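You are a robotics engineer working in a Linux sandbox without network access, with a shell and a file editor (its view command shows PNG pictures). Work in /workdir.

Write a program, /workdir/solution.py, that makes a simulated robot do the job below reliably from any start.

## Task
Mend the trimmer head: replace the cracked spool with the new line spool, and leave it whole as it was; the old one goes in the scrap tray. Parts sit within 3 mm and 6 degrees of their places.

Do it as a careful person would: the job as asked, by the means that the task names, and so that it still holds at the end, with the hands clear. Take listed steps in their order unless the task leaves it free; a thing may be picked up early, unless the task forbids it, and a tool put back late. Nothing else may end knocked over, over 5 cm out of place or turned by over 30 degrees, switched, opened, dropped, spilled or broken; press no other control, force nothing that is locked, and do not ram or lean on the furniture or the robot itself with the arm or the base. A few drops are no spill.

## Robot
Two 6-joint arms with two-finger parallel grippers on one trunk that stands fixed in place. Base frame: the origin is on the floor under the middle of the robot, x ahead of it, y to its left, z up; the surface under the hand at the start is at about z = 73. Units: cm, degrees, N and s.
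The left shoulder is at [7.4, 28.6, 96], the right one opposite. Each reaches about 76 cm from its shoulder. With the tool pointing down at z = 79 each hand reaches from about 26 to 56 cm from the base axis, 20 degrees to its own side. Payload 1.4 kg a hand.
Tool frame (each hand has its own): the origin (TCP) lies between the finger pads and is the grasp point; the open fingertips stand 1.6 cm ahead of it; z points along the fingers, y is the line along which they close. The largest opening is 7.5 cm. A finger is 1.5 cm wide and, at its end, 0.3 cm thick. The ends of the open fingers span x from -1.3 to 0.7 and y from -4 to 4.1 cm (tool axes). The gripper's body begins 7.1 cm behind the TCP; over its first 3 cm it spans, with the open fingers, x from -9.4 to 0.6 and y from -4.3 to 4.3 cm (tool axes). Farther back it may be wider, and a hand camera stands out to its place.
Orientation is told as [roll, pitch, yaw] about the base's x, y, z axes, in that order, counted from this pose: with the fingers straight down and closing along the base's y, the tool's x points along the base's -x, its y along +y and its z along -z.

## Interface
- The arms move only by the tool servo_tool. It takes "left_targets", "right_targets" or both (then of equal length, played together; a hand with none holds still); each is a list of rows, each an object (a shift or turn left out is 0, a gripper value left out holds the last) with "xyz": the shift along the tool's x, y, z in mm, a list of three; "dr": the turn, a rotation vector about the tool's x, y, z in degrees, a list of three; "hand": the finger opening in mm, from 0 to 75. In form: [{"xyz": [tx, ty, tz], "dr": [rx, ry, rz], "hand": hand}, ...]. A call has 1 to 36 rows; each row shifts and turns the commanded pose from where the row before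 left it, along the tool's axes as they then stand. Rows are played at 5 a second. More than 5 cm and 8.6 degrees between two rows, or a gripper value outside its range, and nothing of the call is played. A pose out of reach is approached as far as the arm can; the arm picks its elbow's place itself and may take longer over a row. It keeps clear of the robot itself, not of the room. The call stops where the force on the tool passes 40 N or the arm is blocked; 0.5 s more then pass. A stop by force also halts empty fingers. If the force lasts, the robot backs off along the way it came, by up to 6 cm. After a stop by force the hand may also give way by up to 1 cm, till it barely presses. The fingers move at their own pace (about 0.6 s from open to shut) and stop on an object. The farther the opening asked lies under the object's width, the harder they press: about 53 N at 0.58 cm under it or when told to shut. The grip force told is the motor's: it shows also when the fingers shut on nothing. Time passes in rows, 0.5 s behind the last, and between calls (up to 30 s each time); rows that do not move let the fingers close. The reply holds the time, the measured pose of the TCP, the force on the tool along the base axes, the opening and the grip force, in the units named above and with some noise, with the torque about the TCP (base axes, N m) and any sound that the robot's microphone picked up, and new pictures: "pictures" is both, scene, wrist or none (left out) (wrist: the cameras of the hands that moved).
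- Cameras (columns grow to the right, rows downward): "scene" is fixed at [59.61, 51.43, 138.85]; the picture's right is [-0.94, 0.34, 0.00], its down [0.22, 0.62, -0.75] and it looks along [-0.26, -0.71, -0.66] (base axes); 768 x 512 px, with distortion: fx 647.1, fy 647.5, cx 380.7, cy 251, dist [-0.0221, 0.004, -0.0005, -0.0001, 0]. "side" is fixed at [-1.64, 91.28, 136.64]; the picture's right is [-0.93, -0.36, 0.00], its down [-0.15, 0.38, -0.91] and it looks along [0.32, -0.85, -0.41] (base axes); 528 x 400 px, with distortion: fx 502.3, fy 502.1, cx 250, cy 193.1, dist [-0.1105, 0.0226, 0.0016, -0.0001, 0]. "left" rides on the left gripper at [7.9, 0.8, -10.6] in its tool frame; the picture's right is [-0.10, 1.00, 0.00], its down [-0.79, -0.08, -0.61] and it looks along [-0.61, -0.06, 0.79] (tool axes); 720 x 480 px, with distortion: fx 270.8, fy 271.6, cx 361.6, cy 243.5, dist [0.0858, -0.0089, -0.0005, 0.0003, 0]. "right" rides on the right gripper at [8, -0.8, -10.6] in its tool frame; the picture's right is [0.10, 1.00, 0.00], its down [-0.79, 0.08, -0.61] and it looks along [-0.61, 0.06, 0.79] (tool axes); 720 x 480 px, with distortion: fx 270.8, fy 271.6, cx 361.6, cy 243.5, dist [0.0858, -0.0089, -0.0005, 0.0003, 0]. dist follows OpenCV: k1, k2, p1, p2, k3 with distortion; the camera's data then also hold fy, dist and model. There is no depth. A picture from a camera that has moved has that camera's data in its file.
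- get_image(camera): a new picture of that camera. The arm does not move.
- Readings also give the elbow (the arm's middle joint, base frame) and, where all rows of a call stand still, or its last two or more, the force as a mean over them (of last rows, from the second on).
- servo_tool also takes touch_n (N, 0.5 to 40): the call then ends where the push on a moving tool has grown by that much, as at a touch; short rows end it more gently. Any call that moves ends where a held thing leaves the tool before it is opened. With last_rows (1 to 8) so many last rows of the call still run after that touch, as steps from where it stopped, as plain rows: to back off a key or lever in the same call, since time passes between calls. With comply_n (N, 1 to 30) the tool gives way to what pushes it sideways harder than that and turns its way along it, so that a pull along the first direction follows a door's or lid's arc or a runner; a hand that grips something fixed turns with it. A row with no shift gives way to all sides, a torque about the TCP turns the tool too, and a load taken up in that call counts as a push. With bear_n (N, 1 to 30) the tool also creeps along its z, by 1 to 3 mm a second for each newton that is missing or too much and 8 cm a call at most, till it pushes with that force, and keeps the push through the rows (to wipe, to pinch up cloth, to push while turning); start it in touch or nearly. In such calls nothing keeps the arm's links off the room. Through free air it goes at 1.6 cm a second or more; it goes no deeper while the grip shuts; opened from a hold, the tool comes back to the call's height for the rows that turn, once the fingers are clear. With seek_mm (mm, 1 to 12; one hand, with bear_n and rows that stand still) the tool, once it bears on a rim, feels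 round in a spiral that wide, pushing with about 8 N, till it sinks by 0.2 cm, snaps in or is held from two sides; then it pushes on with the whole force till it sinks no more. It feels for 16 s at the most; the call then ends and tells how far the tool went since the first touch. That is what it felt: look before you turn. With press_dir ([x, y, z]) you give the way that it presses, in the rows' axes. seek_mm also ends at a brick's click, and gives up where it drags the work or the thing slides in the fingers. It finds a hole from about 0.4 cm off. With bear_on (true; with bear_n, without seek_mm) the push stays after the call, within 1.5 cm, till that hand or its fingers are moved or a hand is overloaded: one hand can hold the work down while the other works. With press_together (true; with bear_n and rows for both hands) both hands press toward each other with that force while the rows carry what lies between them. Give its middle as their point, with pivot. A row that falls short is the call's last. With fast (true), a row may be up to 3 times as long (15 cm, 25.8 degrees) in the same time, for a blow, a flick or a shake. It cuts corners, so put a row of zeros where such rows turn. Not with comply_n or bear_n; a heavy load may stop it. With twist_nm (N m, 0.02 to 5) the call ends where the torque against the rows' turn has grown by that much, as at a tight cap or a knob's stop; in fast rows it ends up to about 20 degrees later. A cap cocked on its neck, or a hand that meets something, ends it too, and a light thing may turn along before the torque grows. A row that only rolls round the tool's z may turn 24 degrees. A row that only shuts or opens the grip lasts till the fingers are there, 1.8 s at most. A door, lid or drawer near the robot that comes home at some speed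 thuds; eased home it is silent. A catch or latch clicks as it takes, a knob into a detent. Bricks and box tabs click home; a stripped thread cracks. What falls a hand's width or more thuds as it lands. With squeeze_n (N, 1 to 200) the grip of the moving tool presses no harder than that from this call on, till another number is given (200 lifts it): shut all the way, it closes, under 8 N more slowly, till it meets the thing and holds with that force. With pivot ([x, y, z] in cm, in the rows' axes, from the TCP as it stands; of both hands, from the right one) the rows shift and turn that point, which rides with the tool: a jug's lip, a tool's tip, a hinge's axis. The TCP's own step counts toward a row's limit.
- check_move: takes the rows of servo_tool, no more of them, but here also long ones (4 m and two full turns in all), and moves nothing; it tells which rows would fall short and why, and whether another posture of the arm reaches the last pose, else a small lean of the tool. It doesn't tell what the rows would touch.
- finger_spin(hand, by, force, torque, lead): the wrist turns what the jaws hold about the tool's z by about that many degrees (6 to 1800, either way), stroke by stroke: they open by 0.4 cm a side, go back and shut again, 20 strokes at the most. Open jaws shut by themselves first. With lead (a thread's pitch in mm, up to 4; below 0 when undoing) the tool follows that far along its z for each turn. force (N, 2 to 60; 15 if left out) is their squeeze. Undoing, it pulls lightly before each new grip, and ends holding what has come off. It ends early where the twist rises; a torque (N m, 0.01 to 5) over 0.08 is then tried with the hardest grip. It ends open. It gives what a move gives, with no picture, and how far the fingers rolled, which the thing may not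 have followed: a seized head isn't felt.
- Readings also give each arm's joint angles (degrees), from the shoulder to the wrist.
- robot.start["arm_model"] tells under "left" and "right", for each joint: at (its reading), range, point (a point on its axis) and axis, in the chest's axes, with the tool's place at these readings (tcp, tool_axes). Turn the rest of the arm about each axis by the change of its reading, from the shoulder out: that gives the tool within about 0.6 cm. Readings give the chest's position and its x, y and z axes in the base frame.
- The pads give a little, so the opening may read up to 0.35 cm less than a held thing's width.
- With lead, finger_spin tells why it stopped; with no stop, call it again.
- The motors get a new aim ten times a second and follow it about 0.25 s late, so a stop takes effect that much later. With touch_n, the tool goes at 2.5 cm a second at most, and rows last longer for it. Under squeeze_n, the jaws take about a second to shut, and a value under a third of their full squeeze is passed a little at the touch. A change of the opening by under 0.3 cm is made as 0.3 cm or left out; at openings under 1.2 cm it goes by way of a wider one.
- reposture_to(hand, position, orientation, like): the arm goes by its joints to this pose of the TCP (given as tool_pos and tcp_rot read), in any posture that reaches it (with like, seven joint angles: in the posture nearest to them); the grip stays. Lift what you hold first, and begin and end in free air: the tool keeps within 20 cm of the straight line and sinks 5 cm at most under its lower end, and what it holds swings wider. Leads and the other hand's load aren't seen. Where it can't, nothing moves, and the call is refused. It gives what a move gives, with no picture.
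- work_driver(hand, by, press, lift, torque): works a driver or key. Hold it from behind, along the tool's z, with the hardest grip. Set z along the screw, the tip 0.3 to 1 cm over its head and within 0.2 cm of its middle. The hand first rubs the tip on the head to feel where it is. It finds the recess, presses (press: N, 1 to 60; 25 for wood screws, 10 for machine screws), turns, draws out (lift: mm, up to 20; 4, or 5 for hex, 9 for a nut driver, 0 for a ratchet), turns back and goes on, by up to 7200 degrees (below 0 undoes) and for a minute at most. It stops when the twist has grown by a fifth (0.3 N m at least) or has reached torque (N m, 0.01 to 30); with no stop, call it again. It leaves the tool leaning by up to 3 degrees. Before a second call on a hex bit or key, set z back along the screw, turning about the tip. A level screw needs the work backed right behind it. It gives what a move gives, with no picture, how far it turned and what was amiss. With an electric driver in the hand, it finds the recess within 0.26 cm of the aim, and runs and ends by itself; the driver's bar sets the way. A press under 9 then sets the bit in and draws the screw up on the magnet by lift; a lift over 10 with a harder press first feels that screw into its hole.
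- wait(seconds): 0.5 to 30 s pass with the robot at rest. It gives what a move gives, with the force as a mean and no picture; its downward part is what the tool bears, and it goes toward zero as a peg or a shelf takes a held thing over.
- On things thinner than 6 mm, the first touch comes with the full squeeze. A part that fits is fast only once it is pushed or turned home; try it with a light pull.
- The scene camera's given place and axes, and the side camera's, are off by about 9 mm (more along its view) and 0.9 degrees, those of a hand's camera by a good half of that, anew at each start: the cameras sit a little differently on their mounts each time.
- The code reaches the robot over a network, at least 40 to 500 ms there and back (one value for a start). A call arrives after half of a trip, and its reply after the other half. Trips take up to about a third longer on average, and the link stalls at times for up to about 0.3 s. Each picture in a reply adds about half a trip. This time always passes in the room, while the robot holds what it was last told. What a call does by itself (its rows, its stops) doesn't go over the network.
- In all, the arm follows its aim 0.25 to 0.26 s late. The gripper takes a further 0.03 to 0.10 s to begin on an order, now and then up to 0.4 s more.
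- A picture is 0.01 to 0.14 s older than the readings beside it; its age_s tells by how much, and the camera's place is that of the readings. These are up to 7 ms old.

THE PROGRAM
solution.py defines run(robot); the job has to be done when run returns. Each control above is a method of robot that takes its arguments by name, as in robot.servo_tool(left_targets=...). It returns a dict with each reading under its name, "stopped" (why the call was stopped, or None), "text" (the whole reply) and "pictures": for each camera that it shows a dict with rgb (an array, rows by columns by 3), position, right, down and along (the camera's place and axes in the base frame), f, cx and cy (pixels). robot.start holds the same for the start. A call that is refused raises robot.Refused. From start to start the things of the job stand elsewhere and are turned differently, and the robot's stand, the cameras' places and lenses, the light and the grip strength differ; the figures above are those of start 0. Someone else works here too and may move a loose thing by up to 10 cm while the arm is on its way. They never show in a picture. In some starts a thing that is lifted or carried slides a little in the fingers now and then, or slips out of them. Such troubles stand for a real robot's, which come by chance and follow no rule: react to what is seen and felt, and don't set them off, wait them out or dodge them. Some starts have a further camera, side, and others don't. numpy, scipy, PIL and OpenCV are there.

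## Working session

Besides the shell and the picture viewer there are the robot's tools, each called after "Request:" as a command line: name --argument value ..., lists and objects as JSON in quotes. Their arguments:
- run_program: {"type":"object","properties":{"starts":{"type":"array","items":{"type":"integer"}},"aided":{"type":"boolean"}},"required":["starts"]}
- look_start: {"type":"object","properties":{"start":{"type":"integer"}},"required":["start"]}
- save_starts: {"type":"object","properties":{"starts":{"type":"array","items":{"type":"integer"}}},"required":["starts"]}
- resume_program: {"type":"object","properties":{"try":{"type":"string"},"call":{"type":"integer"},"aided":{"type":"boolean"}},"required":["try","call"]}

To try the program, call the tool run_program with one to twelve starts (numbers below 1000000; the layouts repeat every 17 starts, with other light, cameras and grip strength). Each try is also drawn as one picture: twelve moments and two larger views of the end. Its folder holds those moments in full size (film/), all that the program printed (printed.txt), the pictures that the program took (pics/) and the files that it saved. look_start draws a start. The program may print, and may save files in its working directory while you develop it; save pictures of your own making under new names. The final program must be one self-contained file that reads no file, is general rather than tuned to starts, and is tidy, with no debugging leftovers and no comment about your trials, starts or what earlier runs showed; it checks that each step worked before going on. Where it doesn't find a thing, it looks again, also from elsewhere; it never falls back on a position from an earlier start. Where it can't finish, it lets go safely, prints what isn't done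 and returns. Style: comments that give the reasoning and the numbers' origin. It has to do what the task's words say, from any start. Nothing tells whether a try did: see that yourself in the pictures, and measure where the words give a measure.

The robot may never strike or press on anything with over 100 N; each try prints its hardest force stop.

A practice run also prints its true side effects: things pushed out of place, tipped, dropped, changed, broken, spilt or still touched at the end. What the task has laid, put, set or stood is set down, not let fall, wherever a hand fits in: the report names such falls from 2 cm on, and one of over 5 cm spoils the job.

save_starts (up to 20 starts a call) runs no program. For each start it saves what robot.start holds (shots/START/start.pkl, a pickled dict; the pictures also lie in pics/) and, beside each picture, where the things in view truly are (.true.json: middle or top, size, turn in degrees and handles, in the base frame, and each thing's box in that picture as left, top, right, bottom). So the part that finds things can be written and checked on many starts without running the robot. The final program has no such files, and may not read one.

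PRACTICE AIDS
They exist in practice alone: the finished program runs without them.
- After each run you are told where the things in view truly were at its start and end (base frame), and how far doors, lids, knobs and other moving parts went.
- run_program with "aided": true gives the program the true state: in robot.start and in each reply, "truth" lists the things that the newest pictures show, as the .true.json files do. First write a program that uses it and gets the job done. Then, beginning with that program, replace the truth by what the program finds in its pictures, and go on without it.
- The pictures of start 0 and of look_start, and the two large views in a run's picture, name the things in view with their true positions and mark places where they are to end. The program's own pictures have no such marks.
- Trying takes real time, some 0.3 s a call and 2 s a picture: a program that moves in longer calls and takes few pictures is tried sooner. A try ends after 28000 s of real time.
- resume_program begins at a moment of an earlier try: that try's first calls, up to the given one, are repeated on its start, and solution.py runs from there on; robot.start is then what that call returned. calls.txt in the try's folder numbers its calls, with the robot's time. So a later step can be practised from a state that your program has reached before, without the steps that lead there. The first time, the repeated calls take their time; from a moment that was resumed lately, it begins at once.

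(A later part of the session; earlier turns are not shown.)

Request:
run_program --starts '[712,713,714,715,716,717,718,719,720,721,722,723]'

```text
start 712: the program ran to its end; ended at 331 s after 183 calls; force stops 0; side effects: none; picture: runs/044_start712/film.png
truly, at the start (base frame, cm): trimmer head middle [45.8, 0.3, 77.4], turned -107.0 degrees; new line spool middle [57.9, -24.2, 76.2], turned -37.0 degrees; bump knob middle [45.8, 0.3, 81.8], turned -107.0 degrees; head cover middle [45.8, 0.3, 81.0], turned -107.0 degrees; scrap tray top [57.5, 25.4, 74.6], turned 92.0 degrees; trimmer head board middle [50.7, 3.2, 73.6], turned -88.0 degrees; scrap tray middle [57.5, 25.4, 75.6], turned -88.0 degrees
truly, at the end (base frame, cm): trimmer head middle [45.8, 0.3, 77.4], turned -107.0 degrees; new line spool middle [45.8, 0.2, 79.6], turned -17.0 degrees; bump knob middle [45.8, 0.3, 81.8], turned -107.0 degrees; head cover middle [45.8, 0.3, 81.0], turned -108.0 degrees; cracked spool middle [57.8, 25.7, 76.6], turned -88.0 degrees; scrap tray top [57.5, 25.4, 74.6], turned 92.0 degrees
The head is mended and the old spool is in the tray.

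start 713: the program ran to its end; ended at 270 s after 179 calls; force stops 0; side effects: none; picture: runs/044_start713/film.png
truly, at the start (base frame, cm): trimmer head middle [30.8, -6.0, 77.4], turned -83.0 degrees; new line spool middle [30.3, -22.3, 76.2], turned -163.0 degrees; bump knob middle [30.8, -6.0, 81.8], turned -83.0 degrees; head cover middle [30.8, -6.0, 81.0], turned -83.0 degrees; scrap tray top [45.7, 15.9, 74.6], turned 90.0 degrees; trimmer head board middle [38.1, -6.1, 73.6], turned -90.0 degrees; scrap tray middle [45.7, 15.9, 75.6], turned -90.0 degrees; trimmer head leaflet middle [68.3, 0.3, 86.3], turned -90.0 degrees
truly, at the end (base frame, cm): trimmer head middle [30.8, -6.0, 77.4], turned -83.0 degrees; new line spool middle [30.9, -6.0, 79.6], turned -153.0 degrees; bump knob middle [30.9, -6.0, 81.8], turned -83.0 degrees; head cover middle [30.8, -6.0, 81.0], turned -84.0 degrees; cracked spool middle [45.3, 15.5, 76.6], turned -66.0 degrees; scrap tray top [45.7, 15.9, 74.6], turned 90.0 degrees; scrap tray middle [45.7, 15.9, 75.6], turned -90.0 degrees
The head is mended and the old spool is in the tray.

start 714: the program ran to its end; ended at 323 s after 199 calls; force stops 0; side effects: none; picture: runs/044_start714/film.png
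truly, at the start (base frame, cm): trimmer head middle [47.6, -9.0, 77.4], turned -103.0 degrees; new line spool middle [33.1, -26.4, 76.2], turned -163.0 degrees; bump knob middle [47.6, -9.0, 81.8], turned -103.0 degrees; head cover middle [47.6, -9.0, 81.0], turned -103.0 degrees; scrap tray top [48.5, 8.5, 74.6], turned 91.0 degrees; scrap tray middle [48.5, 8.5, 75.6], turned -89.0 degrees; trimmer head board middle [41.5, -13.7, 73.6], turned -89.0 degrees; trimmer head leaflet middle [70.0, -5.1, 86.3], turned -92.0 degrees
truly, at the end (base frame, cm): trimmer head middle [47.6, -9.0, 77.4], turned -103.0 degrees; new line spool middle [47.6, -9.0, 79.6], turned -153.0 degrees; bump knob middle [47.7, -9.0, 81.8], turned -103.0 degrees; head cover middle [47.6, -9.0, 81.0], turned -102.0 degrees; cracked spool middle [48.2, 9.0, 76.6], turned -83.0 degrees; scrap tray top [48.5, 8.5, 74.6], turned 91.0 degrees; trimmer head board middle [41.5, -13.7, 73.6], turned -89.0 degrees
The head is mended and the old spool is in the tray.

start 715: the program ran to its end; ended at 349 s after 188 calls; force stops 0; side effects: none; picture: runs/044_start715/film.png
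truly, at the start (base frame, cm): trimmer head middle [44.9, 8.3, 77.4], turned -49.0 degrees; new line spool middle [42.5, -7.9, 76.2], turned 105.0 degrees; bump knob middle [44.9, 8.3, 81.8], turned -49.0 degrees; head cover middle [44.9, 8.3, 81.0], turned -49.0 degrees; scrap tray top [52.9, 26.9, 74.6], turned 88.0 degrees; scrap tray middle [52.9, 26.9, 75.6], turned -92.0 degrees; trimmer head board middle [44.8, 5.1, 73.6], turned -92.0 degrees
truly, at the end (base frame, cm): trimmer head middle [44.9, 8.3, 77.4], turned -49.0 degrees; new line spool middle [45.0, 8.3, 79.6], turned 113.0 degrees; bump knob middle [45.0, 8.4, 81.8], turned -49.0 degrees; head cover middle [44.9, 8.3, 81.0], turned -50.0 degrees; cracked spool middle [52.7, 26.7, 76.6], turned -44.0 degrees; scrap tray top [52.9, 26.9, 74.6], turned 88.0 degrees; scrap tray middle [52.9, 26.9, 75.6], turned -92.0 degrees
Setback: the new spool slipped from the fingers.
The head is mended and the old spool is in the tray.

start 716: the program ran to its end; ended at 266 s after 179 calls; force stops 0; side effects: none; picture: runs/044_start716/film.png
truly, at the start (base frame, cm): trimmer head middle [36.8, -5.1, 77.4], turned -87.0 degrees; new line spool middle [36.4, -28.3, 76.2], turned 142.0 degrees; bump knob middle [36.8, -5.1, 81.8], turned -87.0 degrees; head cover middle [36.8, -5.1, 81.0], turned -87.0 degrees; scrap tray top [47.0, 14.4, 74.6], turned 90.0 degrees; trimmer head board middle [39.5, -7.6, 73.6], turned -90.0 degrees; scrap tray middle [47.0, 14.4, 75.6], turned -90.0 degrees; trimmer head leaflet middle [70.6, -7.2, 86.3], turned -96.0 degrees
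truly, at the end (base frame, cm): trimmer head middle [36.8, -5.1, 77.4], turned -87.0 degrees; new line spool middle [36.8, -5.0, 79.6], turned 162.0 degrees; bump knob middle [36.8, -5.1, 81.8], turned -87.0 degrees; head cover middle [36.8, -5.1, 81.0], turned -87.0 degrees; cracked spool middle [47.3, 15.7, 76.6], turned -68.0 degrees; scrap tray top [47.0, 14.4, 74.6], turned 90.0 degrees
The head is mended and the old spool is in the tray.

start 717: the program ran to its end; ended at 337 s after 203 calls; force stops 0; side effects: none; picture: runs/044_start717/film.png
truly, at the start (base frame, cm): trimmer head middle [47.0, -13.2, 77.4], turned -93.0 degrees; new line spool middle [42.9, -33.8, 76.2], turned 79.0 degrees; bump knob middle [47.0, -13.2, 81.8], turned -93.0 degrees; head cover middle [47.0, -13.2, 81.0], turned -93.0 degrees; scrap tray top [53.8, 15.3, 74.6], turned 92.0 degrees; trimmer head board middle [46.9, -6.9, 73.6], turned -88.0 degrees; scrap tray middle [53.8, 15.3, 75.6], turned -88.0 degrees
truly, at the end (base frame, cm): trimmer head middle [47.0, -13.2, 77.4], turned -93.0 degrees; new line spool middle [47.0, -13.2, 79.6], turned 89.0 degrees; bump knob middle [47.0, -13.2, 81.8], turned -95.0 degrees; head cover middle [47.0, -13.2, 81.0], turned -93.0 degrees; cracked spool middle [53.5, 15.2, 76.6], turned -63.0 degrees; scrap tray top [53.8, 15.3, 74.6], turned 92.0 degrees
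Looking for the tray from elsewhere.
Setback: the tray was not beside the hand.
The head is mended and the old spool is in the tray.

start 718: the program ran to its end; ended at 310 s after 180 calls; force stops 0; side effects: none; picture: runs/044_start718/film.png
truly, at the start (base frame, cm): trimmer head middle [35.9, -2.2, 77.4], turned -109.0 degrees; new line spool middle [34.9, -21.1, 76.2], turned -143.0 degrees; bump knob middle [35.9, -2.2, 81.8], turned -109.0 degrees; head cover middle [35.9, -2.2, 81.0], turned -109.0 degrees; scrap tray top [49.3, 16.6, 74.6], turned 88.0 degrees; trimmer head board middle [41.0, -5.0, 73.6], turned -92.0 degrees; scrap tray middle [49.3, 16.6, 75.6], turned -92.0 degrees
truly, at the end (base frame, cm): trimmer head middle [35.9, -2.2, 77.4], turned -109.0 degrees; new line spool middle [35.8, -2.2, 79.6], turned -123.0 degrees; bump knob middle [35.8, -2.2, 81.8], turned -110.0 degrees; head cover middle [35.9, -2.2, 81.0], turned -109.0 degrees; cracked spool middle [49.3, 16.9, 76.6], turned -89.0 degrees; scrap tray top [49.3, 16.6, 74.6], turned 88.0 degrees; scrap tray middle [49.3, 16.6, 75.6], turned -92.0 degrees
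The head is mended and the old spool is in the tray.

start 719: the program ran to its end; ended at 376 s after 187 calls; force stops 0; side effects: none; picture: runs/044_start719/film.png
truly, at the start (base frame, cm): trimmer head middle [44.9, 0.3, 77.4], turned -113.0 degrees; new line spool middle [42.9, -24.6, 76.2], turned -166.0 degrees; bump knob middle [44.9, 0.3, 81.8], turned -113.0 degrees; head cover middle [44.9, 0.3, 81.0], turned -113.0 degrees; scrap tray top [57.9, 21.7, 74.6], turned 89.0 degrees; trimmer head board middle [49.9, -0.2, 73.6], turned -91.0 degrees; scrap tray middle [57.9, 21.7, 75.6], turned -91.0 degrees
truly, at the end (base frame, cm): trimmer head middle [44.9, 0.3, 77.4], turned -113.0 degrees; new line spool middle [44.9, 0.3, 79.6], turned -146.0 degrees; bump knob middle [44.9, 0.3, 81.8], turned -113.0 degrees; head cover middle [44.9, 0.3, 81.0], turned -113.0 degrees; cracked spool middle [57.2, 22.0, 76.6], turned -92.0 degrees; scrap tray top [57.9, 21.7, 74.6], turned 89.0 degrees
The head is mended and the old spool is in the tray.

start 720: the program ran to its end; ended at 326 s after 175 calls; force stops 0; side effects: none; picture: runs/044_start720/film.png
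truly, at the start (base frame, cm): trimmer head middle [36.3, -6.5, 77.4], turned -91.0 degrees; new line spool middle [49.7, -23.8, 76.2], turned -162.0 degrees; bump knob middle [36.3, -6.5, 81.8], turned -91.0 degrees; head cover middle [36.3, -6.5, 81.0], turned -91.0 degrees; scrap tray top [46.2, 20.7, 74.6], turned 92.0 degrees; trimmer head board middle [39.5, -1.6, 73.6], turned -88.0 degrees; scrap tray middle [46.2, 20.7, 75.6], turned -88.0 degrees
truly, at the end (base frame, cm): trimmer head middle [36.3, -6.5, 77.4], turned -91.0 degrees; new line spool middle [36.3, -6.5, 79.6], turned -142.0 degrees; bump knob middle [36.4, -6.5, 81.8], turned -90.0 degrees; head cover middle [36.3, -6.5, 81.0], turned -91.0 degrees; cracked spool middle [45.9, 21.5, 76.6], turned -61.0 degrees; scrap tray top [46.2, 20.7, 74.6], turned 92.0 degrees; scrap tray middle [46.2, 20.7, 75.6], turned -88.0 degrees
The head is mended and the old spool is in the tray.

start 721: the program ran to its end; ended at 280 s after 182 calls; force stops 0; side effects: none; picture: runs/044_start721/film.png
truly, at the start (base frame, cm): trimmer head middle [31.7, 6.4, 77.4], turned -102.0 degrees; new line spool middle [43.5, -19.6, 76.2], turned -106.0 degrees; bump knob middle [31.7, 6.4, 81.8], turned -102.0 degrees; head cover middle [31.7, 6.4, 81.0], turned -102.0 degrees; scrap tray top [44.1, 25.9, 74.6], turned 87.0 degrees; scrap tray middle [44.1, 25.9, 75.6], turned -93.0 degrees; trimmer head board middle [35.4, 4.3, 73.6], turned -93.0 degrees; trimmer head leaflet middle [66.3, -1.6, 86.3], turned -88.0 degrees
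truly, at the end (base frame, cm): trimmer head middle [31.7, 6.4, 77.4], turned -102.0 degrees; new line spool middle [31.7, 6.4, 79.6], turned -75.0 degrees; bump knob middle [31.7, 6.4, 81.8], turned -102.0 degrees; head cover middle [31.7, 6.4, 81.0], turned -101.0 degrees; cracked spool middle [44.1, 26.7, 76.6], turned -71.0 degrees; scrap tray top [44.1, 25.9, 74.6], turned 87.0 degrees; scrap tray middle [44.1, 25.9, 75.6], turned -93.0 degrees
The head is mended and the old spool is in the tray.

start 722: the program ran to its end; ended at 296 s after 200 calls; force stops 0; side effects: none; picture: runs/044_start722/film.png
truly, at the start (base frame, cm): trimmer head middle [39.2, 2.1, 77.4], turned -68.0 degrees; new line spool middle [34.2, -23.8, 76.2], turned 89.0 degrees; bump knob middle [39.2, 2.1, 81.8], turned -68.0 degrees; head cover middle [39.2, 2.1, 81.0], turned -68.0 degrees; scrap tray top [40.3, 24.4, 74.6], turned 89.0 degrees; trimmer head board middle [32.5, 2.5, 73.6], turned -91.0 degrees; scrap tray middle [40.3, 24.4, 75.6], turned -91.0 degrees; trimmer head leaflet middle [62.6, -1.3, 86.3], turned -88.0 degrees
truly, at the end (base frame, cm): trimmer head middle [39.2, 2.1, 77.4], turned -68.0 degrees; new line spool middle [39.3, 2.1, 79.6], turned 75.0 degrees; bump knob middle [39.2, 2.2, 81.8], turned -68.0 degrees; head cover middle [39.2, 2.1, 81.0], turned -68.0 degrees; cracked spool middle [39.6, 24.5, 76.6], turned -34.0 degrees; scrap tray top [40.3, 24.4, 74.6], turned 89.0 degrees; scrap tray middle [40.3, 24.4, 75.6], turned -91.0 degrees
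Setback: the new spool slipped from the fingers.
The head is mended and the old spool is in the tray.

start 723: the program ran to its end; ended at 321 s after 179 calls; force stops 0; side effects: none; picture: runs/044_start723/film.png
truly, at the start (base frame, cm): trimmer head middle [31.1, -6.8, 77.4], turned -102.0 degrees; new line spool middle [44.6, -25.4, 76.2], turned 129.0 degrees; bump knob middle [31.1, -6.8, 81.8], turned -102.0 degrees; head cover middle [31.1, -6.8, 81.0], turned -102.0 degrees; scrap tray top [44.6, 15.6, 74.6], turned 89.0 degrees; trimmer head board middle [36.8, -6.3, 73.6], turned -91.0 degrees; scrap tray middle [44.6, 15.6, 75.6], turned -91.0 degrees; trimmer head leaflet middle [67.3, -0.5, 86.3], turned -89.0 degrees
truly, at the end (base frame, cm): trimmer head middle [31.2, -6.8, 77.4], turned -102.0 degrees; new line spool middle [31.1, -6.7, 79.6], turned 159.0 degrees; bump knob middle [31.1, -6.8, 81.8], turned -99.0 degrees; head cover middle [31.1, -6.8, 81.0], turned -102.0 degrees; cracked spool middle [44.1, 16.2, 76.6], turned -80.0 degrees; scrap tray top [44.6, 15.6, 74.6], turned 89.0 degrees; scrap tray middle [44.6, 15.6, 75.6], turned -91.0 degrees
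The head is mended and the old spool is in the tray.
```

View /workdir/runs/044_start722/film.png

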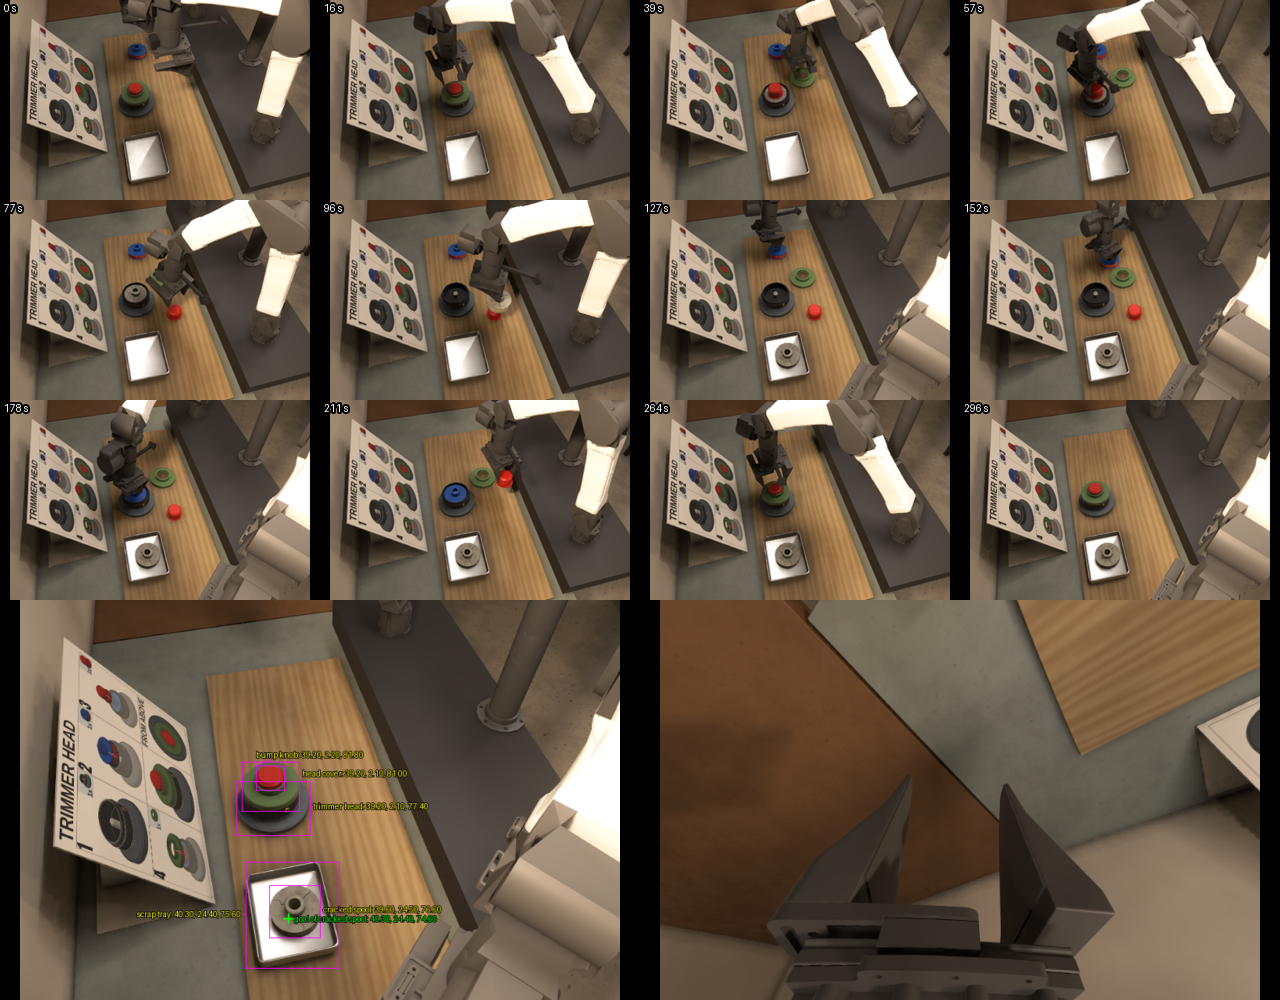

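```bash
cd /workdir; md5sum solution.py runs/043_start700/solution.py runs/044_start723/solution.py; grep -h "Setback\|Looking\|Giving\|Not done" runs/043_*/printed.txt runs/044_*/printed.txt | sort | uniq -c
```

```text
17fb6b4837a3f7ce21b3b78ff1315e1c  solution.py
17fb6b4837a3f7ce21b3b78ff1315e1c  runs/043_start700/solution.py
17fb6b4837a3f7ce21b3b78ff1315e1c  runs/044_start723/solution.py
      1 Looking for the tray from elsewhere.
      2 Setback: the cracked spool slipped from the fingers.
      1 Setback: the knob slipped from the fingers.
      1 Setback: the knob was not where it had been.
      2 Setback: the new spool slipped from the fingers.
      1 Setback: the tray was not beside the hand.
```

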